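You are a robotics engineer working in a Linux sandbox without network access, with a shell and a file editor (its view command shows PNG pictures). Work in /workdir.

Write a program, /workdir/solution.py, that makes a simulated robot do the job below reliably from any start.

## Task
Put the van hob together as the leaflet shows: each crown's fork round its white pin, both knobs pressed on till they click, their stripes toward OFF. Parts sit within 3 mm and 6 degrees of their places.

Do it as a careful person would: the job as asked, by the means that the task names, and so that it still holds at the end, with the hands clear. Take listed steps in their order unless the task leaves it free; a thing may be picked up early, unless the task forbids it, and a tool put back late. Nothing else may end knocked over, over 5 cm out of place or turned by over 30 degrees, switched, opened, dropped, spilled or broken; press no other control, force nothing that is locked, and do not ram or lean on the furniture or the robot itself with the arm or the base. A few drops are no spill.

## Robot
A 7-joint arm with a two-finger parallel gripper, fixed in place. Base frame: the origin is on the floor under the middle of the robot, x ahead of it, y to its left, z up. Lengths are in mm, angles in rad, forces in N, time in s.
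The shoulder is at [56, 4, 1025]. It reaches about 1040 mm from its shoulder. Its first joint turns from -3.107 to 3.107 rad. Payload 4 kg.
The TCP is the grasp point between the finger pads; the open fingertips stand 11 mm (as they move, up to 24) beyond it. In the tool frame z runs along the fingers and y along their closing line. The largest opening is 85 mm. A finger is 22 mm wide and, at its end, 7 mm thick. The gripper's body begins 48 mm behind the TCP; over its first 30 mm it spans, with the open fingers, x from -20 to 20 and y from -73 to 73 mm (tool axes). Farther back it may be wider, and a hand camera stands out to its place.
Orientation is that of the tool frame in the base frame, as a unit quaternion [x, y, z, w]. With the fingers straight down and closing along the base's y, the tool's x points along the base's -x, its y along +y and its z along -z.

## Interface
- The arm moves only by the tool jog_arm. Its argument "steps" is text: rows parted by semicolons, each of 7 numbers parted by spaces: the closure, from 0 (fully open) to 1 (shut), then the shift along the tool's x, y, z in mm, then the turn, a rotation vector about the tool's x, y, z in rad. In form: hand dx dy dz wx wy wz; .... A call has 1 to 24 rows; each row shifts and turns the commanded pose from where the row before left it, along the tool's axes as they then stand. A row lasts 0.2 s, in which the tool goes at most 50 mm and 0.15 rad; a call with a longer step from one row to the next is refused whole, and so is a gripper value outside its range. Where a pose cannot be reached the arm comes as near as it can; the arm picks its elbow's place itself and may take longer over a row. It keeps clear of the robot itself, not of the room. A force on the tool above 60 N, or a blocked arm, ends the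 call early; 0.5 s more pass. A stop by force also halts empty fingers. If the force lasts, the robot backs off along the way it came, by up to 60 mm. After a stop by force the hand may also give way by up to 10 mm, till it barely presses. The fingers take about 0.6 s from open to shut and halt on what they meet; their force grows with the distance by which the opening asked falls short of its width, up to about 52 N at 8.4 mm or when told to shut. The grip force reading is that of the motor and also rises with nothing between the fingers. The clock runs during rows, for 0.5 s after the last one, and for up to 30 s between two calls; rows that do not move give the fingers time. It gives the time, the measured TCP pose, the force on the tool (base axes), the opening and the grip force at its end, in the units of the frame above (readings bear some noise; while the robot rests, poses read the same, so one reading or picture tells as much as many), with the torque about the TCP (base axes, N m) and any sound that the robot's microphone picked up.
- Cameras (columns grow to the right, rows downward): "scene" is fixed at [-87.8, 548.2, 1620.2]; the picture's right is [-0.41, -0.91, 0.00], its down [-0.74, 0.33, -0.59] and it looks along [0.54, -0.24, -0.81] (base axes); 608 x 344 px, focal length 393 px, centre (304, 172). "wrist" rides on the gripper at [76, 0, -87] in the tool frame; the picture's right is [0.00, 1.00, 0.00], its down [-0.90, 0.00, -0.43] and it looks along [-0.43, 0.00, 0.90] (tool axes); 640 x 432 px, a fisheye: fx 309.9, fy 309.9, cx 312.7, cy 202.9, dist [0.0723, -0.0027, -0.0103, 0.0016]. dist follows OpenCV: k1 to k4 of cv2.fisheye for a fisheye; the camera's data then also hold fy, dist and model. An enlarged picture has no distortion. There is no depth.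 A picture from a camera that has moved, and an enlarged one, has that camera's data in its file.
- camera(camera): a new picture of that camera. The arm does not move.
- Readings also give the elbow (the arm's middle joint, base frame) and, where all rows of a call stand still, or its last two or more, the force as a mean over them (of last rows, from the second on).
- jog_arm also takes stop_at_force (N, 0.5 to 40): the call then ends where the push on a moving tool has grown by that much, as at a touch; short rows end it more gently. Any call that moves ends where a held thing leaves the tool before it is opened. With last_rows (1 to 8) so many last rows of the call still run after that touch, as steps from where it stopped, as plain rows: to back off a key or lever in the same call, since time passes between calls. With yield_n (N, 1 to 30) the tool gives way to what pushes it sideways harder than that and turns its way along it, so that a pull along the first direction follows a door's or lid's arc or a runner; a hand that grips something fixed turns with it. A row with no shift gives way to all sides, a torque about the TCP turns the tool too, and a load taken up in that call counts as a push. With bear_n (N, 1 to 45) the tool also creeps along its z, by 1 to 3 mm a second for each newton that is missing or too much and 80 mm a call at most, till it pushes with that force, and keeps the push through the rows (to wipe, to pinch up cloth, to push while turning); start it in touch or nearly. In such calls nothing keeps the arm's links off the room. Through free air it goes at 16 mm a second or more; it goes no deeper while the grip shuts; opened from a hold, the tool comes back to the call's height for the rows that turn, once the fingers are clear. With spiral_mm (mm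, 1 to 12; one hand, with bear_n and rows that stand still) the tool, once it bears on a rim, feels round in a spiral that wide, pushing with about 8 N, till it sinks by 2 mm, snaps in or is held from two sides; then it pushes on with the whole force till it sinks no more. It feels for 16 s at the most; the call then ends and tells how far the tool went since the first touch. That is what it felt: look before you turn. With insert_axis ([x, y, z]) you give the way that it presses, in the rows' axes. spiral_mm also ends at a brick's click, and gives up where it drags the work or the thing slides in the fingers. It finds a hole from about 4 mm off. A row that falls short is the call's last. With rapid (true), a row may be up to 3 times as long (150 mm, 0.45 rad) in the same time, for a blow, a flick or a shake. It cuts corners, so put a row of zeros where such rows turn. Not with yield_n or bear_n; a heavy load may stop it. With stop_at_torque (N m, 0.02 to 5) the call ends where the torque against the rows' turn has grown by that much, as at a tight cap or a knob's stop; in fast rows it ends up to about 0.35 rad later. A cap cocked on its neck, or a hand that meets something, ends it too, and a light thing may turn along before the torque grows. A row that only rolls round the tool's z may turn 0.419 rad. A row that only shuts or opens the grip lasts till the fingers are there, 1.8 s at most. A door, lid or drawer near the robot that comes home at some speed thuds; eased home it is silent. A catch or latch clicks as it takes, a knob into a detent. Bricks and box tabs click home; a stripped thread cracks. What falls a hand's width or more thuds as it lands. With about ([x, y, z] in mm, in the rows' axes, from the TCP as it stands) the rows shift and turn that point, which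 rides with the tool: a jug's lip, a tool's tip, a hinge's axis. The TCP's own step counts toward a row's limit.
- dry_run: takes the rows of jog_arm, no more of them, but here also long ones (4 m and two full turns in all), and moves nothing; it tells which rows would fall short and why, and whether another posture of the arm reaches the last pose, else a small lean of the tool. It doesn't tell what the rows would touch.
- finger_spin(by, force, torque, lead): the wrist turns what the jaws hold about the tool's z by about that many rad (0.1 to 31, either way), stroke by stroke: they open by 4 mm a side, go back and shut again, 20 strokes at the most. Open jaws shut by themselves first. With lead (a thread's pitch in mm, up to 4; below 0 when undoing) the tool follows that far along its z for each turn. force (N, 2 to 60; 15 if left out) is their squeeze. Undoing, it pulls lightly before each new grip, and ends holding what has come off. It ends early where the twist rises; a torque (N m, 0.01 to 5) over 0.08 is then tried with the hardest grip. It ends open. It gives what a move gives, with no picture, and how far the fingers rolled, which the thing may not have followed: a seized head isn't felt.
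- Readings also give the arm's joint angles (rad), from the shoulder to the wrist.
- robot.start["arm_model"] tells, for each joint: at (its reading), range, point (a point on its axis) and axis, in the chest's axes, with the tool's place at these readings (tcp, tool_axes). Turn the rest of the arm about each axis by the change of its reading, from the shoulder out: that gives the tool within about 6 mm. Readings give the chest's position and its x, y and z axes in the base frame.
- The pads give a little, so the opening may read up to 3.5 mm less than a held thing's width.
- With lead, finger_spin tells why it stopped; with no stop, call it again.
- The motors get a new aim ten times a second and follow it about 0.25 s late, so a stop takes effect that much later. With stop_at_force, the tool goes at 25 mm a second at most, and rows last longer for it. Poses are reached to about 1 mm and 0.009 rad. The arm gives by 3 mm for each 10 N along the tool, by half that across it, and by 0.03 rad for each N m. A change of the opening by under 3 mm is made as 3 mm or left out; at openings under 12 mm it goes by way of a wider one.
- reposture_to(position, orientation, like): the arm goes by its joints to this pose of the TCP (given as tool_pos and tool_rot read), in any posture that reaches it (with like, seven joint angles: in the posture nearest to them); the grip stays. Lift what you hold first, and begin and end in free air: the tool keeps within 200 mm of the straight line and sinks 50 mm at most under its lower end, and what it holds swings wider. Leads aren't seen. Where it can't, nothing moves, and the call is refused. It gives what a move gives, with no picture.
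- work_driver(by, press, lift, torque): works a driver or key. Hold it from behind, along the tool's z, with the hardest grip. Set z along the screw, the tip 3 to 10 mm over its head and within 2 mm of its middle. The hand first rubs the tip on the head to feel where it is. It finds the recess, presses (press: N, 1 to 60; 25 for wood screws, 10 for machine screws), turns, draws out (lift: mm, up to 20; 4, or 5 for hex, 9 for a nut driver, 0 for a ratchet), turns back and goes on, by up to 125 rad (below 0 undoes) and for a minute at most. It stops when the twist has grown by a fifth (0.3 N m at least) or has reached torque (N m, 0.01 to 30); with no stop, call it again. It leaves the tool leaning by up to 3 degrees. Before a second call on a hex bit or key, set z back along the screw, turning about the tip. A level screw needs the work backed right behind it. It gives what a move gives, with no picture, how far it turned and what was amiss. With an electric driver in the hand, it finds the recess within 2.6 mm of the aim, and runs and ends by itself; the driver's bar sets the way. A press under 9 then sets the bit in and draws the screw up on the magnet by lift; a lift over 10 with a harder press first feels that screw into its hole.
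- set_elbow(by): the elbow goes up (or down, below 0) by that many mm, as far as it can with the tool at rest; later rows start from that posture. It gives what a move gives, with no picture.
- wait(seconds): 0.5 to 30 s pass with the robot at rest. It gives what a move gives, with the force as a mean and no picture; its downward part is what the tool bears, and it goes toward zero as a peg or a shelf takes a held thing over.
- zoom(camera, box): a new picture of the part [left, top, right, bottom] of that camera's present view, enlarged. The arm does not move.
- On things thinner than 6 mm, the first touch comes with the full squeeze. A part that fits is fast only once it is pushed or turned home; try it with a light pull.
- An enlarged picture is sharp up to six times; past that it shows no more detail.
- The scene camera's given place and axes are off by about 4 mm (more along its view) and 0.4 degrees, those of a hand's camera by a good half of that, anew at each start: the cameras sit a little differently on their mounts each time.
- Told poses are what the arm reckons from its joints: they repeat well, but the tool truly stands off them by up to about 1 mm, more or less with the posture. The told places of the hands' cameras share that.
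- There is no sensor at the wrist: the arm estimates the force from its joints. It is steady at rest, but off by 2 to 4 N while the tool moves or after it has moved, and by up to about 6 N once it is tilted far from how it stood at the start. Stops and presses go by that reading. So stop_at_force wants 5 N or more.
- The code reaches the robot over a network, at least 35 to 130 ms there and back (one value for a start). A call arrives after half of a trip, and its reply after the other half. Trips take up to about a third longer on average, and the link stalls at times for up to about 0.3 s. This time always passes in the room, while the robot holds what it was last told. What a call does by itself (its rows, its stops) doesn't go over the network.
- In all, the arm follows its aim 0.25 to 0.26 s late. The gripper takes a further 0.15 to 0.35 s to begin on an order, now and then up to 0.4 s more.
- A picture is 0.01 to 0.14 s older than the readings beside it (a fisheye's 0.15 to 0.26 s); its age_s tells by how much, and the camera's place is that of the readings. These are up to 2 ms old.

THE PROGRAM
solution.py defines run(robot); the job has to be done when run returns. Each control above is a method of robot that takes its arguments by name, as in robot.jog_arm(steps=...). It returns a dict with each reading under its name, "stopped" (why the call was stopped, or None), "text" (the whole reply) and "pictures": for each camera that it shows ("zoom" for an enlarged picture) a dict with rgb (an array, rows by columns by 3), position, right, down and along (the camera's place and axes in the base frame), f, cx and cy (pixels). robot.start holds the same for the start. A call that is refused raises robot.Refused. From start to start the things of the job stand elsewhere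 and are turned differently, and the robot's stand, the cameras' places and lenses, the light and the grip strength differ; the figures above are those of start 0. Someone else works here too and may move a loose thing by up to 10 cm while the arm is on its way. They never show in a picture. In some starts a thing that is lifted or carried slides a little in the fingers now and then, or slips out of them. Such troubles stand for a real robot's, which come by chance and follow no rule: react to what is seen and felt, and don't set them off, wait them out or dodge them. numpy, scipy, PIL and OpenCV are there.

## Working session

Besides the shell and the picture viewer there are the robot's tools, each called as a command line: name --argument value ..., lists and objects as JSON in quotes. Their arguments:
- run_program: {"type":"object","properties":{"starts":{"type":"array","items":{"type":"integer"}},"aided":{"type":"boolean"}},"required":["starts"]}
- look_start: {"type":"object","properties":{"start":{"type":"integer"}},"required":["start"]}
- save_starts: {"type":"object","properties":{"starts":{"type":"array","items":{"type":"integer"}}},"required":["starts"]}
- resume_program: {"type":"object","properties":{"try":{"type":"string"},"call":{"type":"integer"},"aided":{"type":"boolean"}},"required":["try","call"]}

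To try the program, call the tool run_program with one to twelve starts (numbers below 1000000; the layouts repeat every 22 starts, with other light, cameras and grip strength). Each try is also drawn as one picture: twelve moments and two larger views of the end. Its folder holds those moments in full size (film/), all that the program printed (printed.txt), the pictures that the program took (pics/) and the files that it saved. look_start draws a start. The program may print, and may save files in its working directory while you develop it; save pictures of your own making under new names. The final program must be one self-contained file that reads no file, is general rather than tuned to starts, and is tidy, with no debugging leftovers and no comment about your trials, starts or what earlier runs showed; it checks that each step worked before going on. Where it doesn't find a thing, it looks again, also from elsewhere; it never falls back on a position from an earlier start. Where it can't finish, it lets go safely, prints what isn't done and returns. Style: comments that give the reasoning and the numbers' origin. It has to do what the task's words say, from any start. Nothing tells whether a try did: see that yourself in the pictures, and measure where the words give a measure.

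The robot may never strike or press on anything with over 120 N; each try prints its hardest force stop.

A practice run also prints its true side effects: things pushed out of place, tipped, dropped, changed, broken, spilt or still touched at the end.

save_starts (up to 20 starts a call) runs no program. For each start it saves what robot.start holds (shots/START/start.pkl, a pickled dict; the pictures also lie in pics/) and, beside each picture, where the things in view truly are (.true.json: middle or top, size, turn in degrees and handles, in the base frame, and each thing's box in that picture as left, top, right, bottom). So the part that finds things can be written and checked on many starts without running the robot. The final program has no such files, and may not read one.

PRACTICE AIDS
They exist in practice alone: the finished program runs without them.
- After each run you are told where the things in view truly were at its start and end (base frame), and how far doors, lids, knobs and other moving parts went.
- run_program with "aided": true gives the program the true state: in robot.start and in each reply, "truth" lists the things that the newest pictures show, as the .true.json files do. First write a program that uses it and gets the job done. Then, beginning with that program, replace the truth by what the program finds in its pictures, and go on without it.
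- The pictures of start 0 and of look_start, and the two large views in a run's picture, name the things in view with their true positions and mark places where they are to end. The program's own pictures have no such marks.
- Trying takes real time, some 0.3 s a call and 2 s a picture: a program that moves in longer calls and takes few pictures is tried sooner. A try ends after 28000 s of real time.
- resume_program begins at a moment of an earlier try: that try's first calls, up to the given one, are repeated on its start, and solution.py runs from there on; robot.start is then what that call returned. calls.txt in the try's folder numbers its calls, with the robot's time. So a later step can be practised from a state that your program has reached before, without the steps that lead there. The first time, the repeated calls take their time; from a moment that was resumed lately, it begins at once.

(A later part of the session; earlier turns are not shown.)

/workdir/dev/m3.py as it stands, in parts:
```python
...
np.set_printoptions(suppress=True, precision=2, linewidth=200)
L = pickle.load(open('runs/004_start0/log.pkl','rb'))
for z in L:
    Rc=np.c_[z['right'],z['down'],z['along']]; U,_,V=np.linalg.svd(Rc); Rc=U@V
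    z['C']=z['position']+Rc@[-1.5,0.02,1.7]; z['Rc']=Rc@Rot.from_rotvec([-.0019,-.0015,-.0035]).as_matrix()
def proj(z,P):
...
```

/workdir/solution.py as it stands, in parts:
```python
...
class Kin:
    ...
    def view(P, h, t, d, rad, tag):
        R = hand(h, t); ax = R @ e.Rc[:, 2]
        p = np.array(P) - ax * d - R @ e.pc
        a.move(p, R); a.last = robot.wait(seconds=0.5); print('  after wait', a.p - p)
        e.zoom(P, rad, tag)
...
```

View /workdir/pics/a.png

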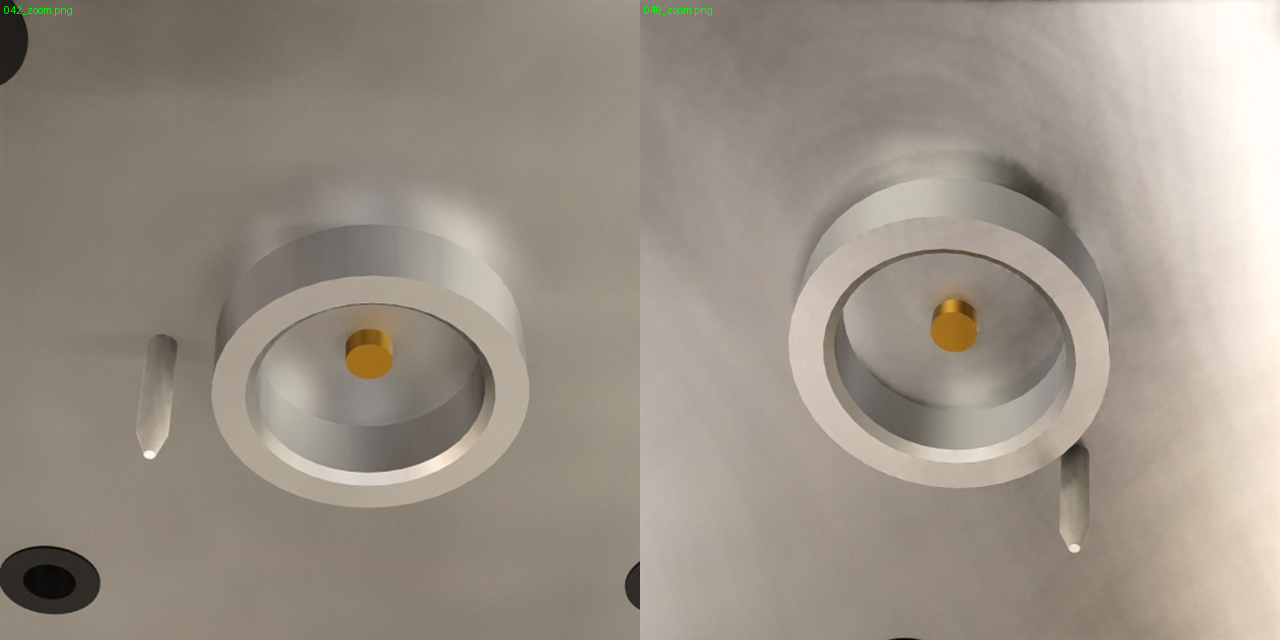

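```bash
cd /workdir; mkdir -p src; cat > src/a_head.py <<'EOF'
"""Put the van hob together: crowns, lids, pan supports, knobs (the leaflet's order).

Every part is handled the same way: find it, grip it, see how it lies in the fingers, see its seat
from the same spot, lower it by feel, let go and look whether it sits right.
Lengths are in mm; angles are in degrees unless they are called rad. A pose is a 4x4 matrix.
"""
import itertools

import cv2
import numpy as np
from scipy.ndimage import gaussian_filter1d, maximum_filter
from scipy.optimize import least_squares
from scipy.spatial.transform import Rotation


class Trouble(Exception):
    """A step did not work; the text says what was seen or felt."""


# ---------------------------------------------------------------------------------------- poses

def pose(place=(0, 0, 0), axes=None):
    T = np.eye(4)
    T[:3, 3] = place
    if axes is not None:
        T[:3, :3] = axes
    return T


def turn(axis, angle):
    return pose(axes=Rotation.from_euler(axis, angle, degrees=True).as_matrix())


def flat(x, y, z, yaw):
    return pose((x, y, z)) @ turn('z', yaw)


def nudge(d):
    """The pose for a shift d[:3] and a rotation vector d[3:] (degrees)."""
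    return pose(d[:3], Rotation.from_rotvec(np.radians(d[3:])).as_matrix())


def offset(A, B):
    """The six numbers d with A @ nudge(d) = B."""
    D = inv(A) @ B
    return np.r_[D[:3, 3], np.degrees(Rotation.from_matrix(D[:3, :3]).as_rotvec())]


def inv(T):
    return pose(-T[:3, :3].T @ T[:3, 3], T[:3, :3].T)


def carry(T, points):
    return np.asarray(points, float) @ T[:3, :3].T + T[:3, 3]


def lifted(T, by):
    return pose((0, 0, by)) @ T


def yaw_of(T):
    return np.degrees(np.arctan2(T[1, 0], T[0, 0]))


def lean_of(T):
    return np.degrees(np.arccos(np.clip(T[2, 2], -1, 1)))


def wrap(angle, period=360.0):
    return (angle + period / 2) % period - period / 2


def hand_pose(place, heading, tilt):
    """Fingers down, the camera toward `heading`, the fingertips swung that way by `tilt`."""
    return flat(*place, heading) @ turn('x', 180) @ turn('y', tilt)

EOF
cat > src/b_shapes.py <<'EOF'

# --------------------------------------------------------------------------------------- shapes

def circle(r, z, x=0.0, y=0.0, n=32):
    a = np.arange(n) * 2 * np.pi / n
    return np.c_[x + r * np.cos(a), y + r * np.sin(a), np.full(n, float(z))]


def lathe(*profile, x=0.0, y=0.0, n=32):
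    """A convex round body from (radius, height) pairs."""
    return np.vstack([circle(r, z, x, y, n) for r, z in profile])


def block(xs, ys, zs, bevel=0.0):
    corners = np.array(list(itertools.product(xs, ys, zs)), float)
    if not bevel:
        return corners
    inward = np.sign(corners.mean(0) - corners) * bevel
    return np.vstack([corners + inward * (1 - axis) for axis in np.eye(3)])


class Shape:
    """What a camera can see of a thing: the outline of its convex `solids`, and `marks`, which are
    closed anticlockwise lines on its upper faces. A sign tells which side of an edge is the
    brighter: +1 outside, -1 inside, 0 either."""

    def __init__(self, solids, sign, marks=()):
        self.solids, self.sign, self.marks = solids, sign, marks

    def at(self, T):
        return [carry(T, s) for s in self.solids]

EOF
cat > src/c_vision.py <<'EOF'

# --------------------------------------------------------------------------------------- vision

class View:
    """One picture with its camera. `mount` corrects the camera's told pose, in its own axes."""

    def __init__(self, pic, mount):
        self.rgb = np.asarray(pic['rgb'], np.float32)
        axes = Rotation.from_matrix(np.c_[pic['right'], pic['down'], pic['along']]).as_matrix()
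        self.told = pose(pic['position'], axes)
        self.camera = self.told @ mount
        self.f, self.centre = pic['f'], np.array([pic['cx'], pic['cy']]) - 0.5
        self.dist = pic.get('dist')
        self.hidden = np.zeros(self.rgb.shape[:2], np.uint8)
        self._slopes = {}

    def project(self, points, camera=None):
        Q = carry(inv(self.camera if camera is None else camera), points)
        if self.dist is None:
            return self.centre + self.f * Q[..., :2] / np.maximum(Q[..., 2:], 1.0)
        r = np.hypot(Q[..., 0], Q[..., 1]) + 1e-9
        return self.centre + self.f * Q[..., :2] * (self._bend(np.arctan2(r, Q[..., 2])) / r)[..., None]

    def _bend(self, a):
        a = np.minimum(a, 1.6)
        return a * np.polyval([*self.dist[::-1], 1.0], a * a)

    def rays(self, uv):
        q = (np.asarray(uv, float) - self.centre) / self.f
        r = np.linalg.norm(q, axis=-1, keepdims=True) + 1e-9
        grid = np.linspace(0, 1.5, 300)
        a = np.arctan(r) if self.dist is None else np.interp(r, self._bend(grid), grid)
        return np.concatenate([q / r * np.sin(a), np.cos(a)], -1) @ self.camera[:3, :3].T

    def on_plane(self, uv, z):
        d = self.rays(uv)
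        return self.camera[:3, 3] + d * (z - self.camera[2, 3]) / np.minimum(d[..., 2:], -0.05)

    def scale(self, point):
        """Pixels per mm at a point."""
        return self.f / np.linalg.norm(point - self.camera[:3, 3])

    def read(self, image, uv, outside=0.0):
        grid = np.asarray(uv, np.float32).reshape(-1, 2)
        rows = -(-len(grid) // 1000)     # cv2.remap takes no long single row
        grid = np.resize(grid, (rows, 1000, 2))
        got = cv2.remap(image, grid, None, cv2.INTER_LINEAR, borderValue=(outside,) * 4)
        return got.reshape(rows * 1000, -1)[:uv.size // 2].reshape(uv.shape[:-1] + image.shape[2:])

    def clear(self, uv):
        """Which of these pixels lie in the picture and are not hidden."""
        return self.read(self.hidden, uv, 255) == 0

    def cover(self, solids, grow=0):
        mask = np.zeros_like(self.hidden)
        for s in solids:
            hull = cv2.convexHull(np.clip(self.project(s), -8000, 8000).astype(np.float32))
            cv2.fillConvexPoly(mask, np.round(hull * 16).astype(np.int32), 255, shift=4)
        if grow:
            mask = cv2.dilate(mask, cv2.getStructuringElement(cv2.MORPH_ELLIPSE, (2 * grow + 1,) * 2))
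        return mask

    def hide(self, solids, grow=4):
        self.hidden |= self.cover(solids, grow)

    def slopes(self, blur):
        """The colours' change per pixel to the right and down, and their local mean."""
        if blur not in self._slopes:
            soft = cv2.GaussianBlur(self.rgb, (0, 0), blur)
            self._slopes[blur] = [cv2.Sobel(soft, -1, 1, 0) / 8, cv2.Sobel(soft, -1, 0, 1) / 8, soft]
        return self._slopes[blur]

    def contrast(self, uv, normal, sign, blur):
        """Height of the step across the edge at uv, and that height as a share of the brightness.
        A step along the edge, or one the wrong way round, counts against it."""
        gx, gy, soft = (self.read(image, uv) for image in self.slopes(blur))
        nx, ny = normal[..., :1], normal[..., 1:]
        across, along = gx * nx + gy * ny, gy * nx - gx * ny
        step = np.where(sign == 0, np.abs(across).mean(-1), sign * across.mean(-1))
        step = (step - 0.7 * np.abs(along).mean(-1)) * blur * 2.5    # 2.5 = sqrt(2 pi)
        return step, step / (soft.mean(-1) + 30)


def edge_points(view, shape, T, count=260):
    """Points on the shape's visible edges (its own frame), with their pixel normals and signs."""
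    outline = view.cover(shape.at(T))
    loops = [(s[cv2.convexHull(view.project(carry(T, s)).astype(np.float32), returnPoints=False)[:, 0]],
              shape.sign, True) for s in shape.solids]
    loops += [(line, sign, False) for line, sign in shape.marks]
    points, normals, signs = [], [], []
    for line, sign, outer in loops:
        uv = view.project(carry(T, line))
        side = np.roll(uv, -1, 0) - uv
        length = np.linalg.norm(side, axis=1) + 1e-9
        start = np.r_[0, np.cumsum(length)]
        s = np.arange(1.0, start[-1], 2.0)
        k = np.searchsorted(start, s) - 1
        part = ((s - start[k]) / length[k])[:, None]
        hand = np.sign(np.sum(uv[:, 0] * side[:, 1] - uv[:, 1] * side[:, 0]))
        normal = hand * side[k][:, ::-1] * (1, -1) / length[k, None]
        at = uv[k] + part * side[k]
        seen = view.clear(at)
        if outer and len(at):
            seen &= (view.read(outline, at + 2 * normal) < 128) & (view.read(outline, at + 5 * normal) < 128)
        points.append((line[k] + part * (np.roll(line, -1, 0) - line)[k])[seen])
        normals.append(normal[seen])
        signs.append(np.full(seen.sum(), sign))
    points, normals, signs = np.vstack(points), np.vstack(normals), np.concatenate(signs)
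    keep = np.linspace(0, len(points) - 1, min(count, len(points))).astype(int)
    return points[keep], normals[keep], signs[keep]


def best_pose(view, shape, poses, slack):
    """Of many poses with about the same orientation, the one whose edges the picture shows best.
    `slack` is the spacing of these poses in mm. Gives the score (0 to 1) and the pose."""
    poses = np.asarray(poses)
    middle = poses[len(poses) // 2]
    points, normals, signs = edge_points(view, shape, middle, 160)
    if len(points) < 20:
        return 0.0, middle
    blur = float(np.clip(round(0.5 * slack * view.scale(middle[:3, 3])), 1, 8))
    uv = view.project(np.einsum('kij,nj->kni', poses[:, :3, :3], points) + poses[:, None, :3, 3])
    share = view.contrast(uv, normals, signs, blur)[1]
    scores = (np.clip(share / 0.35, 0, 1) * view.clear(uv)).mean(1)
    return scores.max(), poses[scores.argmax()]


class Fit:
    """A pose refined on a picture's edges. `match` is the share of visible edge points that found
    their edge; `points`, `pixels` and `normals` are those pairs."""

    def __init__(self, view, shape, T, spread, reach=2.0, prior=None, count=300):
        # `spread` is the doubt in each of the six numbers of nudge(), about `prior`.
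        prior = T if prior is None else prior
        self.pose, self.match, self.points = T, 0.0, np.zeros((0, 3))
        per_mm = view.scale(T[:3, 3])
        close = max(0.2 * per_mm, 0.7)      # an edge within 0.2 mm, or 0.7 px, counts as found
        for width in np.maximum(reach * per_mm * np.array([1, 0.5, 0.25, 0]), 3 * close):
            points, normals, signs = edge_points(view, shape, self.pose, count)
            if len(points) < 20:
                self.match = 0.0
                return
            base = view.project(carry(self.pose, points))
            peaks, strength = self._peaks(view, base, normals, signs, width)
            for tolerance in np.geomspace(max(width / 2, close), max(width / 5, close / 1.5), 4):
                moved = ((view.project(carry(self.pose, points)) - base) * normals).sum(1)
                worth = strength / (1 + ((peaks - moved[:, None]) / tolerance) ** 2)
                pick = np.arange(len(points)), worth.argmax(1)
                miss = peaks[pick] - moved
                weight = strength[pick] / (1 + (miss / tolerance) ** 2) ** 2 / tolerance ** 2
                self._step(view, points, normals, miss, weight, prior, spread)
        found = (strength[pick] > 0) & (np.abs(miss) < close)
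        self.match = found.mean()
        self.points, self.normals = points[found], normals[found]
        self.pixels = (base + peaks[pick][:, None] * normals)[found]
        self.found, self.tried = found, points

    @staticmethod
    def _peaks(view, base, normals, signs, width):
        """Steps in brightness along each normal: how far out they lie, and their weight (0 to 1)."""
        s = np.arange(-width - 1, width + 1.1, 0.5)
        uv = base[:, None] + s[None, :, None] * normals[:, None]
        step, share = view.contrast(uv, normals[:, None], signs[:, None], 1.0)
        step = gaussian_filter1d(step, 1.0, axis=1)
        left, mid, right = step[:, :-2], step[:, 1:-1], step[:, 2:]
        top = (mid > left) & (mid >= right) & (share[:, 1:-1] > 0.045) & view.clear(uv[:, 1:-1])
        where = s[1:-1] + 0.25 * (left - right) / np.minimum(left - 2 * mid + right, -1e-6)
        # Grain makes small steps everywhere; one far weaker than its neighbour is not the edge.
        top &= mid > 0.2 * mid.max(1, keepdims=True)
        return np.where(top, where, 1e3), np.clip(share[:, 1:-1] / 0.3, 0, 1) * top

    def _step(self, view, points, normals, miss, weight, prior, spread):
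        now = view.project(carry(self.pose, points))
        J = np.array([((view.project(carry(self.pose @ nudge(d), points)) - now) * normals).sum(1)
                      for d in 0.01 * np.eye(6)]).T / 0.01
        hold = np.diag(1 / np.square(spread))
        weight = weight * 0.25              # neighbouring points err alike, so they count less
        A = J.T @ (J * weight[:, None]) + hold
        self.doubt = np.sqrt(np.diag(np.linalg.inv(A)))
        d = np.linalg.solve(A, J.T @ (weight * miss) + hold @ offset(self.pose, prior))
        self.pose = self.pose @ nudge(d)

EOF
cat > dev/dbg.py <<'EOF'
np.set_printoptions(suppress=True, precision=2, linewidth=200)
def overlay(view, items, hidden=True):
    im = np.clip(view.rgb,0,255).astype(np.uint8).copy()
    if hidden:
        cs,_ = cv2.findContours(view.hidden, cv2.RETR_LIST, cv2.CHAIN_APPROX_NONE); cv2.drawContours(im, cs, -1, (0,120,255), 1)
    for it in items:
        if isinstance(it, Fit):
            if not hasattr(it,'tried'): continue
            uv = view.project(carry(it.pose, it.tried)); ok = it.found
        else:
            p,_,_ = edge_points(view, it[0], it[1], 600); uv = view.project(carry(it[1], p)); ok = np.ones(len(uv), bool)
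        for u,o in zip(uv,ok):
            cv2.circle(im, tuple(np.round(u*16).astype(int)), 16, (0,255,0) if o else (255,0,0), -1, cv2.LINE_AA, 4)
    return im
def sheet(ims, path, cols=3, size=None):
    if size: ims=[cv2.resize(i,None,fx=size/640,fy=size/640,interpolation=cv2.INTER_AREA) for i in ims]
    h=max(i.shape[0] for i in ims); w=max(i.shape[1] for i in ims)
    W=np.zeros((h*((len(ims)+cols-1)//cols), w*cols,3),np.uint8)
    for k,i in enumerate(ims): W[k//cols*h:k//cols*h+i.shape[0], k%cols*w:k%cols*w+i.shape[1]]=i
    cv2.imwrite(path, W[...,::-1])
def label(im, text, y=14):
    cv2.putText(im, text, (4,y), cv2.FONT_HERSHEY_SIMPLEX, 0.5, (0,0,0), 3); cv2.putText(im, text, (4,y), cv2.FONT_HERSHEY_SIMPLEX, 0.5, (255,255,0), 1); return im
EOF
cat > dev/m4.py <<'EOF'
import pickle, json, glob
from PIL import Image
for f in ('src/a_head.py','src/b_shapes.py','src/c_vision.py','dev/dbg.py'): exec(open(f).read())
L = pickle.load(open('runs/004_start0/log.pkl','rb'))
mount = nudge(np.r_[-1.5,0.02,1.7,np.degrees([-.0019,-.0015,-.0035])])
def load(run,n):
    f=glob.glob(f'runs/{run}/pics/{n:03d}_*.png')[-1]; d=json.load(open(f[:-4]+'.json')); d['rgb']=np.array(Image.open(f).convert('RGB')); return d
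def crown(r,rs,rh,hb=8,hf=13,g=3,t=3,L=11,c=1):
    return Shape([lathe((r,hb),(r,20)), lathe((rs-1,0),(rs,1),(rs,hb))]+[block((r-2,r+L),(s*g,s*(g+t)),(hb,hf),.4) for s in(-1,1)],0,[(circle(r,20),0),(circle(rh+c,20),0)])
def lid(r,rs,hb=6,c=2): return Shape([lathe((r,hb),(r,14-c),(r-c,14)),lathe((rs,0),(rs,hb))],1,[(circle(r-c,14),0)])
def knob(hb=14,w=6,l=17,b=1.5,s0=3,s1=16,sw=1.5,zs=26.1): return Shape([lathe((18,0),(18,hb)),block((-l,l),(-w,w),(hb-b,26),b)],1,[(np.array([[s0,-sw,zs],[s1,-sw,zs],[s1,sw,zs],[s0,sw,zs]]),-1)])
def support(r0=63.5,r1=68.2,z0=10,z1=15,rl=3,b0=22,b1=68.5,bw=2,bz=40,zt=49,bev=0.8):
    S=[]
    a,b,c,d=circle(r0,z0),circle(r1,z0),circle(r0,z1),circle(r1,z1)
    for k in range(32): S.append(np.vstack([q[[k,(k+1)%32]] for q in (a,b,c,d)]))
    for k in range(4):
        T=turn('z',90*k)
        S+=[carry(T,lathe((rl-1.2,0),(rl,1.5),(rl,bz+2),x=66,n=12)),carry(T,block((b0,b1),(-bw,bw),(bz,zt),bev))]
    return Shape(S,1)
def measure(name, fn, par, views, T0, steps=None):
    views=[View(v,mount) for v in views]
    par=dict(par); poses=[T0]*len(views)
    for k,v in enumerate(views):
        poses[k]=best_pose(v,fn(**par),[pose((x,y,z))@T0 for x in np.arange(-3,3.1,.5) for y in np.arange(-3,3.1,.5) for z in (-1,0,1)],.5)[1]
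    def cost(par,poses):
        sh=fn(**par); tot=0; F=[]
        for v,T in zip(views,poses):
            F.append(Fit(v,sh,T,(2,2,1,.1,.1,2),reach=.6,prior=T0,count=700))
            p,n,s=edge_points(v,sh,F[-1].pose,1500)
            tot+=np.clip(v.contrast(v.project(carry(F[-1].pose,p)),n,s,1.5)[1]/.6,0,1).mean()
        return tot,F
    best,F=cost(par,poses); poses=[f.pose for f in F]
    for st in (.6,.3,.15,.07):
        for k in par:
            for sg in(1,-1):
                for _ in range(5):
                    q=dict(par); q[k]+=sg*st; c,F2=cost(q,poses)
                    if c<=best: break
                    best,par,F=c,q,F2; poses=[f.pose for f in F]
    print(name,{k:round(v,2) for k,v in par.items()},[round(f.match,2) for f in F],[offset(T0,f.pose) for f in F],flush=True)
    return [overlay(v,[f]) for v,f in zip(views,F)]
def cc(x,y,yaw): return flat(x,y,741,yaw-90)@pose((-5.5,0,0))
R3='003_start0'
ims=[]
ims+=measure('small crown',crown,dict(r=21,rs=14,rh=9,hb=8,hf=13,g=3,t=3,L=11),[L[16],L[17],load(R3,34)],cc(283,399,-70))
ims+=measure('large crown',crown,dict(r=27,rs=19,rh=12,hb=8,hf=13,g=3,t=3,L=11),[L[21],load(R3,22)],cc(602,24,28))
ims+=measure('large lid',lambda **k:lid(rs=11,**k),dict(r=28,hb=6,c=2),[L[18],load(R3,28)],flat(188,468,741,-75))
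ims+=measure('knob',knob,dict(hb=14,w=6,l=17,b=1.5,s0=3,s1=16,sw=1.5),[L[19],L[20],load(R3,58)],flat(435,168,741,-82+90))
sheet(ims,'pics/a.png',4,480)
ims=measure('support',support,dict(r0=63.5,r1=68.2,z0=10,z1=15,rl=3,b0=22,b1=68.5,bw=2,bz=40),[L[22],L[23],load(R3,46)],flat(346,580,741,-128+45))
sheet(ims,'pics/b.png')
EOF
time python dev/m4.py
```

```text
small crown {'r': 21.3, 'rs': 14.08, 'rh': 9, 'hb': 8.9, 'hf': 12.85, 'g': 2.85, 't': 3, 'L': 10.25} [np.float64(0.92), np.float64(0.94), np.float64(0.89)] [array([-0.37,  1.88, -0.8 , -0.08, -0.04, -0.11]), array([-2.03,  0.89, -1.24,  0.03, -0.08, -0.04]), array([-1.45,  0.42, -1.76, -0.01,  0.01,  0.01])]
large crown {'r': 26.85, 'rs': 18.25, 'rh': 11.77, 'hb': 9.13, 'hf': 12.92, 'g': 3, 't': 2.93, 'L': 10.7} [np.float64(0.94), np.float64(0.9)] [array([ 0.61, -1.69, -0.07, -0.06, -0.02, -0.22]), array([ 1.04, -0.3 ,  0.28,  0.02,  0.01,  0.47])]
large lid {'r': 27.95, 'hb': 5.85, 'c': 1.85} [np.float64(0.75), np.float64(0.95)] [array([ 0.86,  0.52, -0.7 , -0.07, -0.04, -0.13]), array([ 0.58,  0.08, -0.37, -0.05, -0.02,  0.31])]
knob {'hb': 11.98, 'w': 5.85, 'l': 17.3, 'b': 1.8, 's0': 2.09, 's1': 16.15, 'sw': 1.5} [np.float64(0.97), np.float64(0.98), np.float64(0.96)] [array([ 0.03, -0.28, -0.29,  0.02, -0.02,  0.25]), array([ 0.33, -0.45, -0.4 , -0.03, -0.02,  0.04]), array([ 0.77, -0.18,  0.61,  0.01, -0.02, -0.35])]
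support {'r0': 64.1, 'r1': 67.75, 'z0': 10.15, 'z1': 15, 'rl': 2.7, 'b0': 22.23, 'b1': 68.5, 'bw': 1.85, 'bz': 39.92} [np.float64(0.53), np.float64(0.67), np.float64(0.8)] [array([ 0.74, -0.36, -0.47, -0.11, -0.02, -0.46]), array([-0.11,  0.37, -0.23,  0.02,  0.02, -0.33]), array([ 0.03,  0.36,  0.33,  0.03,  0.07, -0.3 ])]
real	0m35.653s
user	0m34.701s
sys	0m0.437s
```

View /workdir/pics/a.png

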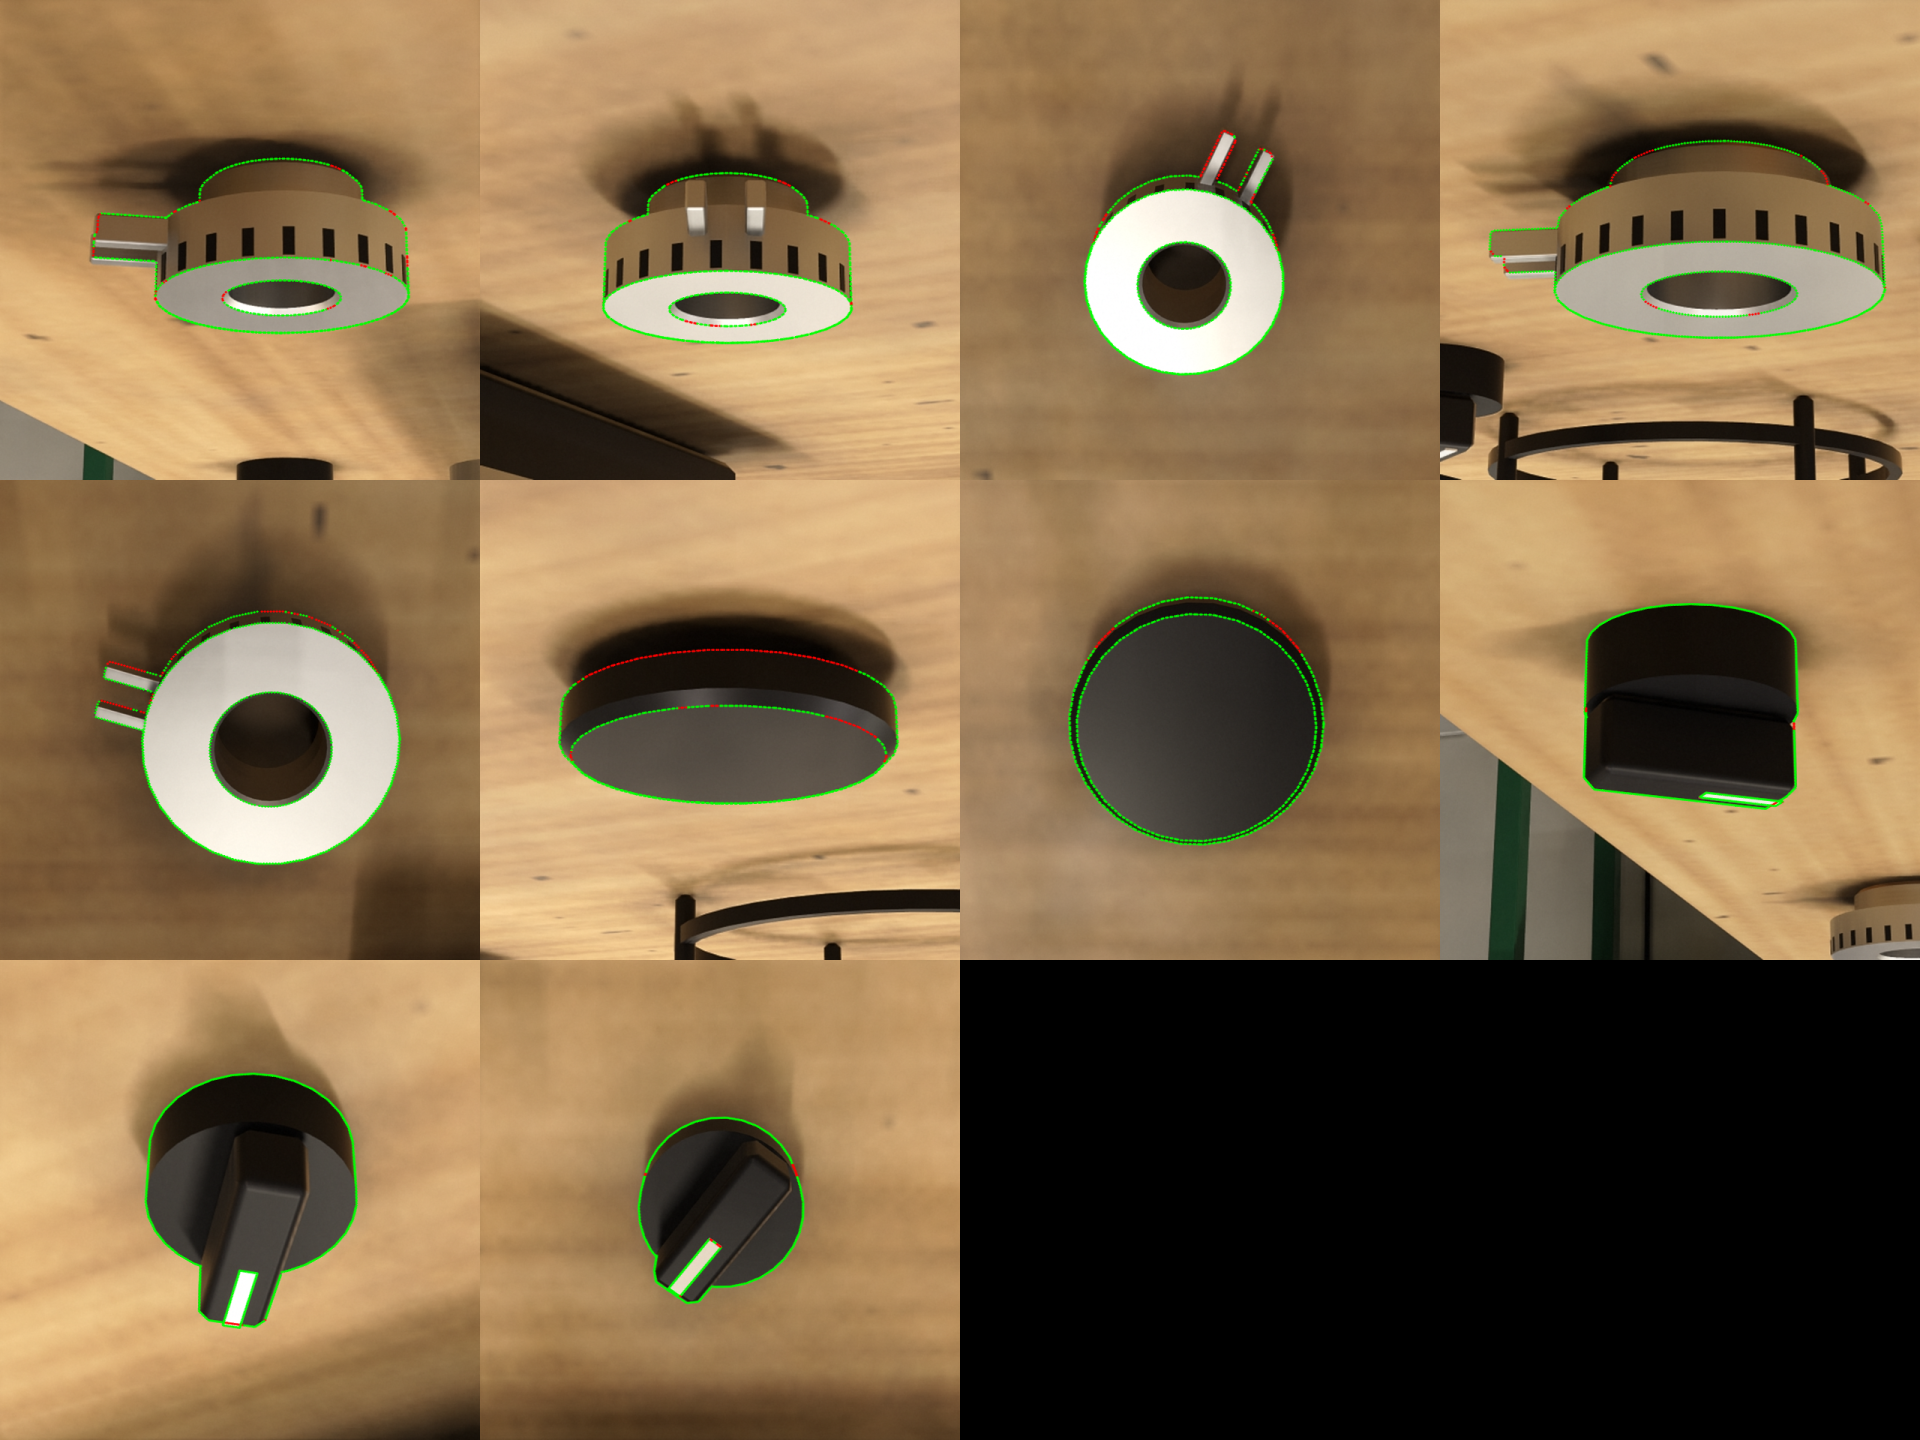

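View /workdir/pics/b.png

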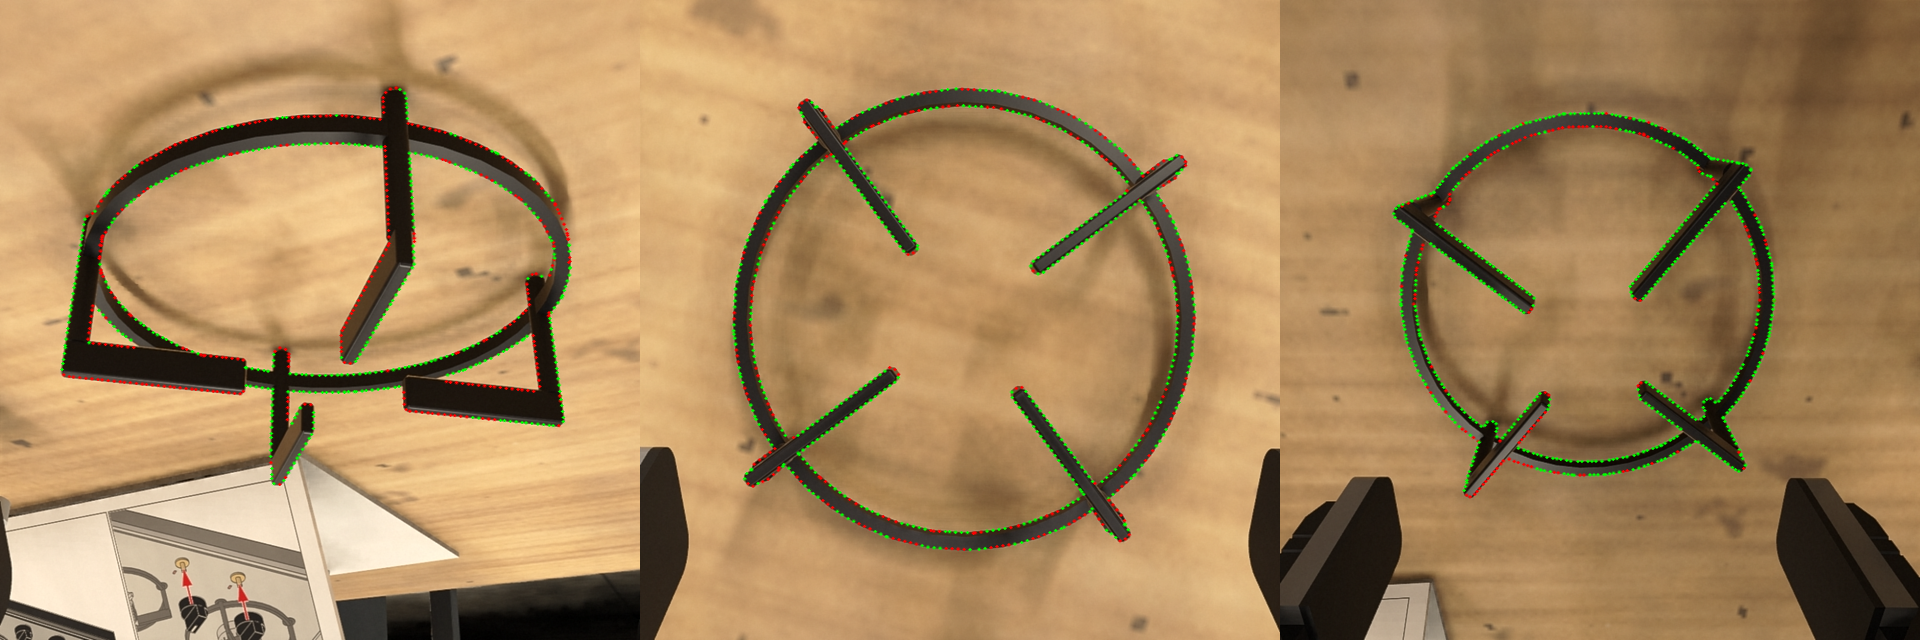

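```bash
cd /workdir; cat > dev/m5.py <<'EOF'
src=open('dev/m4.py').read().split("ims=[]")[0]; exec(src)
v=View(L[23],mount); T=flat(346,580,741,-128+45)
F=Fit(v,support(),T,(2,2,1,.1,.1,2)); T=F.pose
th=np.radians(np.arange(0,360,.25))
for r,z,sg in((68,15,1),(64,10,-1)):
    D=np.c_[np.cos(th),np.sin(th),0*th]; rr=np.arange(r-1.5,r+1.5,.02)
    uv=v.project(carry(T,D[:,None]*rr[None,:,None]+[0,0,z]))
    g=np.gradient(gaussian_filter1d(v.read(v.rgb,uv).mean(-1),8,axis=1),axis=1)*sg
    e=rr[g.argmax(1)]; ok=np.abs(wrap(np.degrees(th),90))>8
    print(r,np.median(e[ok]),[(n,round(abs(c),3),round(np.degrees(np.angle(c))/n,1)) for n in range(12,66) for c in [np.mean(((e-e[ok].mean())*np.exp(1j*n*th))[ok])] if abs(c)>.025])
# hob: grommets as marks
G=np.array([[sx*90+dx*46.669,dy*46.669] for sx in(-1,1) for dx in(-1,1) for dy in(-1,1)])
hob=Shape([lathe((7.5,0),(7.5,-.6),x=x,y=y,n=24) for x,y in G],1)
H0=flat(569.3+17.68,300+17.68,783,-45)
for k in (0,1,2,4,5):
    v=View(L[k],mount); F=Fit(v,hob,H0,(3,3,3,1,1,2),count=800); H=F.pose
    out=[]
    for sx in(-1,1):
        # red mark centroid and washer outline on their planes
        g=np.mgrid[-12:12:.1,-12:12:.1].transpose(1,2,0); 
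        P=np.dstack([g+[sx*40,-79],np.full(g.shape[:2],-.5)]); c=v.read(v.rgb,v.project(carry(H,P))); w=np.clip(c[...,0]-c[...,1]-40,0,60)*(np.abs(g[...,1])<8)
        out.append((P[...,:2]*w[...,None]).sum((0,1))/w.sum())
        S=Shape([lathe((9,0),(9,-1.5))],0); f=Fit(v,S,H@pose((sx*40,-101,1.2)),(2,2,.01,.01,.01,.01),reach=1); out.append(offset(H,f.pose)[:2]); 
    for sx,r in((-1,26),(1,20)):
        S=Shape([lathe((r,0),(r,-11))],0,[(circle(r,0),0),(circle(r-5.3,0),0)]); f=Fit(v,S,H@pose((sx*90,0,10)),(2,2,2,.01,.01,.01),reach=1); out.append(offset(H,f.pose)[:3]); 
    print(k,round(F.match,2),offset(H0,H),*out)
EOF
python dev/m5.py
```

```text
68 67.93999999999971 [(40, np.float64(0.044), np.float64(-0.0))]
64 63.940000000000225 [(40, np.float64(0.041), np.float64(-0.0))]
0 1.0 [-0.04  0.01 -0.04 -0.01  0.01  0.  ] [-40.01 -78.96] [ -40.04 -100.95] [ 40.03 -78.96] [  39.86 -100.79] [-89.72  -0.1   10.35] [89.79 -0.09 10.25]
1 1.0 [0.14 0.05 0.02 0.03 0.07 0.01] [-39.97 -78.98] [ -40.22 -100.46] [ 40.14 -79.07] [  40.08 -101.05] [-89.88  -0.2   10.47] [89.34 -0.12 10.51]
2 0.89 [ 0.08 -0.    0.06 -0.08 -0.    0.  ] [-40.03 -78.96] [ -39.81 -100.97] [ 40.04 -78.99] [  39.99 -100.97] [-89.63  -0.32  10.24] [89.87 -0.21  9.99]
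4 1.0 [-0.05  0.21 -0.05  0.02  0.01 -0.02] [-40.02 -79.05] [ -39.78 -100.45] [ 40.05 -79.08] [  39.69 -100.59] [-89.76  -0.07  10.14] [89.5  -0.18 10.47]
5 1.0 [ 0.02 -0.21 -0.15 -0.03 -0.    0.01] [-39.99 -79.02] [ -39.72 -100.61] [ 40.03 -79.07] [  39.69 -100.54] [-89.65  -0.1   10.09] [89.77 -0.1  10.21]
```

```bash
cd /workdir; cat >> src/b_shapes.py <<'EOF'

# All sizes below were measured on enlarged pictures. A part's origin is the middle of its
# underside, with z up and x toward its fork, its stripe or one of its bars.

def crown_shape(r, spigot, bore):
    prongs = [block((r - 2, r + 10.8), (3 * s, 6 * s), (9, 13), 0.4) for s in (-1, 1)]
    return Shape([lathe((r, 9), (r, 20)), lathe((spigot - 1, 0), (spigot, 1), (spigot, 9))] + prongs, 0,
                 [(circle(r, 20), 0), (circle(bore, 20), 0)])


def lid_shape(r, spigot):
    return Shape([lathe((r, 6), (r, 12), (r - 2, 14)), lathe((spigot, 0), (spigot, 6))], 1,
                 [(circle(r - 2, 14), 0)])


def knob_shape():
    stripe = np.array([[2.1, -1.5, 26.1], [16, -1.5, 26.1], [16, 1.5, 26.1], [2.1, 1.5, 26.1]])
    return Shape([lathe((18, 0), (18, 12)), block((-17.2, 17.2), (-6, 6), (11, 26), 1.8)], 1, [(stripe, -1)])


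def support_shape():
    hoop = np.array([circle(r, z, n=40) for r in (64, 68) for z in (10, 15)])
    solids = [hoop[:, [k, (k + 1) % 40]].reshape(-1, 3) for k in range(40)]
    for quarter in (turn('z', 90 * k) for k in range(4)):
        solids.append(carry(quarter, lathe((1.8, 0), (3, 1.5), (3, 41), x=66, n=12)))
        solids.append(carry(quarter, block((22, 68.5), (-2, 2), (40, 49), 0.8)))
    return Shape(solids, 1)


# The hob's origin lies midway between the burners, level with the eight black grommets that take
# the supports' legs; x runs to the small burner and y from the knobs to the back.
HOB_HEIGHT = 42.4
HOB_OUTLINE = (-190, 190), (-135, 85)
GROMMETS = np.array([(x + dx, dy, 0) for x in (-90, 90)
                     for dx in (-46.67, 46.67) for dy in (-46.67, 46.67)])
SPINDLES = np.array([(-40, -101, 0), (40, -101, 0)], float)
HOB = Shape([lathe((7.5, 0), (7.5, -0.4), x=x, y=y, n=24) for x, y, _ in GROMMETS], 1)


def fingertip(gap):
    """How far the fingertips stand beyond the TCP: they swing on 57.5 mm links."""
    return np.sqrt(57.5 ** 2 - (gap / 2 - 5.7) ** 2) - 33.3


def hand_solids(gap):
    """The gripper in the tool frame, a little oversize: pads, finger backs, links and palm."""
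    tip, y = fingertip(gap), gap / 2
    solids = [block((-38, 38), (-45, 45), (-140, -50))]
    for s in (-1, 1):
        solids.append(block((-11.5, 11.5), (s * (y - 0.3), s * (y + 8)), (tip - 39, tip + 0.5)))
        solids.append(np.vstack([block((-8, 8), (s * y, s * (y + 9)), (tip - 8, tip - 8)),
                                 block((-11, 11), (s * y, s * (y + 17)), (tip - 39, tip - 22))]))
        solids.append(np.vstack([block((-20, 20), (s * (y - 1), s * (y + 33)), (tip - 60, tip - 38)),
                                 block((-20, 20), (s * 5, s * 68), (-90, -70))]))
    return solids

EOF
cat > src/d_arm.py <<'EOF'

# ------------------------------------------------------------------------------------------ arm

class Arm:
    """Moves and readings. Rows are relative, so every move is planned from the measured pose."""

    def __init__(self, robot):
        self.robot, self.reply, self.closure, self.sounds = robot, robot.start, 0.0, []
        model = robot.start['arm_model']
        chest = pose(robot.start['chest position'], np.array(robot.start['chest axes']).T)
        joint = carry(chest, model['point'])
        self.shoulder = np.array([joint[0, 0], joint[0, 1], joint[1, 2]])
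        self.upper, self.fore, self.hand = np.linalg.norm(
            np.diff([joint[1], joint[3], joint[5], carry(chest, model['tcp'])], axis=0), axis=1)

    @property
    def pose(self):
        return pose(self.reply['tool_pos'], Rotation.from_quat(self.reply['tool_rot']).as_matrix())

    @property
    def gap(self):
        return self.reply['finger_gap']

    @property
    def push(self):
        """The upward force on the tool."""
        return self.reply['force'][2]

    def call(self, control, **arguments):
        self.reply = getattr(self.robot, control)(**arguments)
        return self.reply['stopped']

    def bearing(self, point):
        return np.degrees(np.arctan2(point[1] - self.shoulder[1], point[0] - self.shoulder[0]))

    def wrist(self, T):
        return T[:3, 3] - self.hand * T[:3, 2] - self.shoulder

    def joints(self, T):
        """The joint angles (rad) for a tool pose with the elbow straight up; None if out of reach."""
        w = self.wrist(T)
        a, b, d = self.upper, self.fore, np.linalg.norm(w)
        if not a - b + 1 < d < a + b:
            return None
        swing = np.arctan2(w[1], w[0])
        lift = np.arctan2(np.hypot(w[0], w[1]), w[2]) - np.arccos((a * a + d * d - b * b) / (2 * a * d))
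        elbow = np.arccos((d * d - a * a - b * b) / (2 * a * b))
        M = Rotation.from_euler('ZY', (swing, lift + elbow)).as_matrix().T @ T[:3, :3] @ np.diag([-1, -1, 1])
        roll, bend, spin = np.arctan2(M[1, 2], M[0, 2]), np.arccos(M[2, 2]), np.arctan2(M[2, 1], -M[2, 0])
        return np.array([swing, lift, 0, elbow, -roll, bend, -spin])

    def strain(self, T):
        """0 for an easy pose, more near a joint's end or a singular posture, inf beyond them."""
        q = self.joints(T)
        if q is None or not (0.3 < q[3] < 2.45 and 0.2 < q[5] < 1.98 and abs(q[4]) < 2.2):
            return np.inf
        over = (0.7 - q[3], q[3] - 2.2, 0.55 - q[5], q[5] - 1.8, abs(q[4]) - 1.3, abs(q[6]) - 2.7)
        return 5 * sum(max(0, x) for x in over)

    def within_reach(self, T):
        """T, drawn in toward the shoulder if the arm would be at full stretch there."""
        w = self.wrist(T)
        room = np.sqrt(max((self.upper + self.fore - 9) ** 2 - w[2] ** 2, 0))
        share = min(room / np.hypot(w[0], w[1]), 1.0)
        return pose((*(w[:2] * (share - 1)), 0)) @ T

    def follow(self, path, **options):
        """Runs through these poses, one a row. Gives the reason if the robot stopped early."""
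        rows = []
        for A, B in zip([self.pose] + list(path), path):
            d = offset(A, B)
            rows.append('%.4f %.3f %.3f %.3f %.5f %.5f %.5f' % (self.closure, *d[:3], *np.radians(d[3:])))
        for k in range(0, len(rows), 24):
            stopped = self.call('jog_arm', steps='; '.join(rows[k:k + 24]), **options)
            if stopped:
                return stopped
        return None

    def line(self, goal, step=40.0, **options):
        """Straight to the goal. The hand turns the way that keeps the last joint off its ends."""
        start = self.pose
        spin = wrap(yaw_of(goal) - yaw_of(start))
        q = self.joints(goal)
        if q is not None and abs(spin) > 20:
            now = self.reply['joint angles'][6]
            wanted = np.degrees(q[6] - now) + wrap(self.bearing(goal[:3, 3]) - self.bearing(start[:3, 3]))
            spin += 360 * round((wanted - spin) / 360)
        rest = Rotation.from_matrix(start[:3, :3].T @ turn('z', -spin)[:3, :3] @ goal[:3, :3]).as_rotvec()
        way = goal[:3, 3] - start[:3, 3]
        # A row may turn 0.15 rad; the first and the last row are half steps, to start and stop softly.
        n = int(max(np.linalg.norm(way) / step, (np.radians(abs(spin)) + np.linalg.norm(rest)) / 0.14)) + 1
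        shares = np.r_[(np.arange(n) + 0.5) / n, 1.0]
        path = [pose(start[:3, 3] + s * way) @ turn('z', s * spin)
                @ pose(axes=start[:3, :3] @ Rotation.from_rotvec(s * rest).as_matrix()) for s in shares]
        return self.follow([self.within_reach(T) for T in path], **options)

    def grip(self, closure):
        self.closure = float(np.clip(closure, 0, 1))
        self.follow([self.pose] * 3)

    def open_to(self, gap):
        self.grip(1 - gap / 85.0)

    def rest(self):
        """Lets the arm settle: a picture is up to 0.26 s older than the pose told with it."""
        self.call('wait', seconds=0.5)

EOF
cat > dev/exp1.py <<'EOF'
import pickle
np.set_printoptions(suppress=True, precision=2, linewidth=200)
class Dev:
    def __init__(s, robot):
        s.r = robot; s.a = Arm(robot); s.log = []
        s.mount = nudge(np.r_[-1.5,0.02,1.7,np.degrees([-.0019,-.0015,-.0035])])
        s.w = robot.start['pictures']['wrist']
        s.cam = pose((76,0,-87.7), inv(s.a.pose)[:3,:3] @ View(s.w, np.eye(4)).told[:3,:3])
    def zoom(s, P, rad, tag):
        s.a.rest()
        v = View(s.w, s.mount); v.camera = s.a.pose @ s.cam @ s.mount
        u = v.project(np.array(P, float)); h = rad * v.scale(P)
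        box = [int(max(0, u[0] - h)), int(max(0, u[1] - h)), int(min(640, u[0] + h)), int(min(432, u[1] + h))]
        r = s.r.zoom(camera='wrist', box=box); z = r['pictures']['zoom']
        s.log.append(dict(z, tag=tag, T=s.a.pose, gap=s.a.gap)); pickle.dump(s.log, open('log.pkl', 'wb'))
        v = View(z, s.mount); v.hide([carry(s.a.pose, x) for x in hand_solids(s.a.gap)])
        s.truth = r.get('truth')
        return v
    def say(s, tag):
        r = s.a.reply
        print(tag, r['time_s'], r['tool_pos'], 'F', r['force'], 'gap', r['finger_gap'], r['finger_force'], r['stopped'], r['joint angles'], [l for l in r['text'].split('\n') if not l.startswith(('time_s','tool_','force','moment','finger_','joint','elbow','chest'))])
    def go(s, T, z=890):
        a = s.a
        a.line(lifted(a.pose, max(0, z - a.pose[2,3]))); a.line(lifted(T, max(0, z - T[2,3]))); a.line(T); s.say('go'); print('   err', offset(T, a.pose), a.joints(T))
def run(robot):
    d = Dev(robot); a = d.a
    T = hand_pose((450, 200, 1080), 30, 0)
    a.call('reposture_to', position=list(T[:3,3]), orientation=list(Rotation.from_matrix(T[:3,:3]).as_quat()), like=list(a.joints(T))); d.say('repost')
    d.go(hand_pose((400, 500, 900), 50, 20))
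    for c in (0.1, .2,.3,.4,.5,.6,.7,.8,.9,1,.8,.5,0):
        a.grip(c); d.say('grip %.2f' % c)
        if c in (.3,.5,.8,1,0): d.zoom(carry(a.pose, (0,0,0)), 80, 'fingers')
    H = flat(569.3+17.68,300+17.68,783,-45); table = 740.6
    def cc(x,y,yaw): return flat(x,y,table,yaw-90)@pose((-5.5,0,0))
    jobs = [('crownL', crown_shape(27,18.3,12.8), cc(602,24,28), flat(-90,0,1,-90), 180, 15, 54, 10, 0, 40),
            ('lidL', lid_shape(28,11), flat(188,468,table,70), flat(-90,0,15,90), 0, 15, 56, 5.5, 0, 40),
            ('support', support_shape(), flat(346,580,table,-128+45+180), flat(-90,0,-10,45), 0, 20, 4, 38, -35, 85),
            ('knob', knob_shape(), flat(435,168,table,8), flat(-40,-101,1,90), 0, 0, 12, 13, 0, 28)]
    for name, shape, P, seat, hd, tilt, width, ztip, xo, rad in jobs:
        print('=====', name)
        G = hand_pose((xo,0,ztip), hd, tilt) @ pose((0,0,-fingertip(width)))
        a.open_to(min(85, width + 18))
        d.go(lifted(P @ G, 45))
        v = d.zoom(carry(P, (0,0,12)), rad, name + ' pre'); F = Fit(v, shape, P, (3,3,1,.1,.1,5 if 'lid' not in name else .01), reach=3)
        print('pre', F.match, offset(P, F.pose), F.doubt); P = F.pose
        a.line(lifted(P @ G, 10)); a.rest(); a.line(P @ G, step=5, stop_at_force=8); d.say('down'); print(offset(P@G, a.pose))
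        a.grip(1); a.rest(); d.say('shut')
        v = d.zoom(carry(P, (0,0,12)), rad, name + ' gripped'); F = Fit(v, shape, P, (3,3,3,3,3,5 if 'lid' not in name else .01), reach=3)
        print('gripped', F.match, offset(P, F.pose), F.doubt, 'vs nominal', offset(a.pose @ inv(G), F.pose)); held = inv(a.pose) @ F.pose
        a.line(lifted(a.pose, 40)); P = a.pose @ held
        v = d.zoom(carry(P, (0,0,12)), rad, name + ' lifted'); F = Fit(v, shape, P, (3,3,3,3,3,5 if 'lid' not in name else .01), reach=3); d.say('lifted')
        print('lifted', F.match, offset(P, F.pose), F.doubt); held = inv(a.pose) @ F.pose
        S = H @ seat
        d.go(lifted(S @ inv(held), 28)); P = a.pose @ held
        v = d.zoom(carry(P, (0,0,12)), rad, name + ' hover'); F = Fit(v, shape, P, (3,3,3,3,3,5 if 'lid' not in name else .01), reach=3)
        print('hover', F.match, offset(P, F.pose), F.doubt); held = inv(a.pose) @ F.pose
        v = d.zoom(carry(H, (seat[0,3],0,0)), 100, name + ' hob'); v.hide(shape.at(F.pose)); F = Fit(v, HOB, H, (2,2,2,.5,.5,1), reach=3)
        print('hob', F.match, len(F.points), offset(H, F.pose), F.doubt); S = F.pose @ seat
        a.line(lifted(S @ inv(held), 16), step=6); a.rest(); print('aim', offset(S, a.pose @ held)); d.say('aim')
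        for k in range(4):
            a.line(lifted(S @ inv(held), -4), step=1.5, stop_at_force=8 if k == 0 else 12); d.say('lower'); a.rest(); d.say('rest'); print('at', offset(S, a.pose @ held))
            if name != 'knob': break
        P = a.pose @ held
        v = d.zoom(carry(P, (0,0,12)), rad, name + ' seated'); F = Fit(v, shape, P, (3,3,3,3,3,5 if 'lid' not in name else .01), reach=3)
        print('seated', F.match, offset(S, F.pose), F.doubt)
        a.open_to(width + 14); d.say('open')
        a.line(lifted(a.pose, 50)); a.open_to(85)
        v = d.zoom(carry(S, (0,0,12)), rad, name + ' after'); F = Fit(v, shape, F.pose, (3,3,3,3,3,5 if 'lid' not in name else .01), reach=3)
        print('after', F.match, offset(S, F.pose), F.doubt, [t for t in d.truth])
    d.go(hand_pose((500, 250, 950), 45, 20))
EOF
cat src/a_head.py src/b_shapes.py src/c_vision.py src/d_arm.py dev/exp1.py > solution.py
```

```text
(no output)
```

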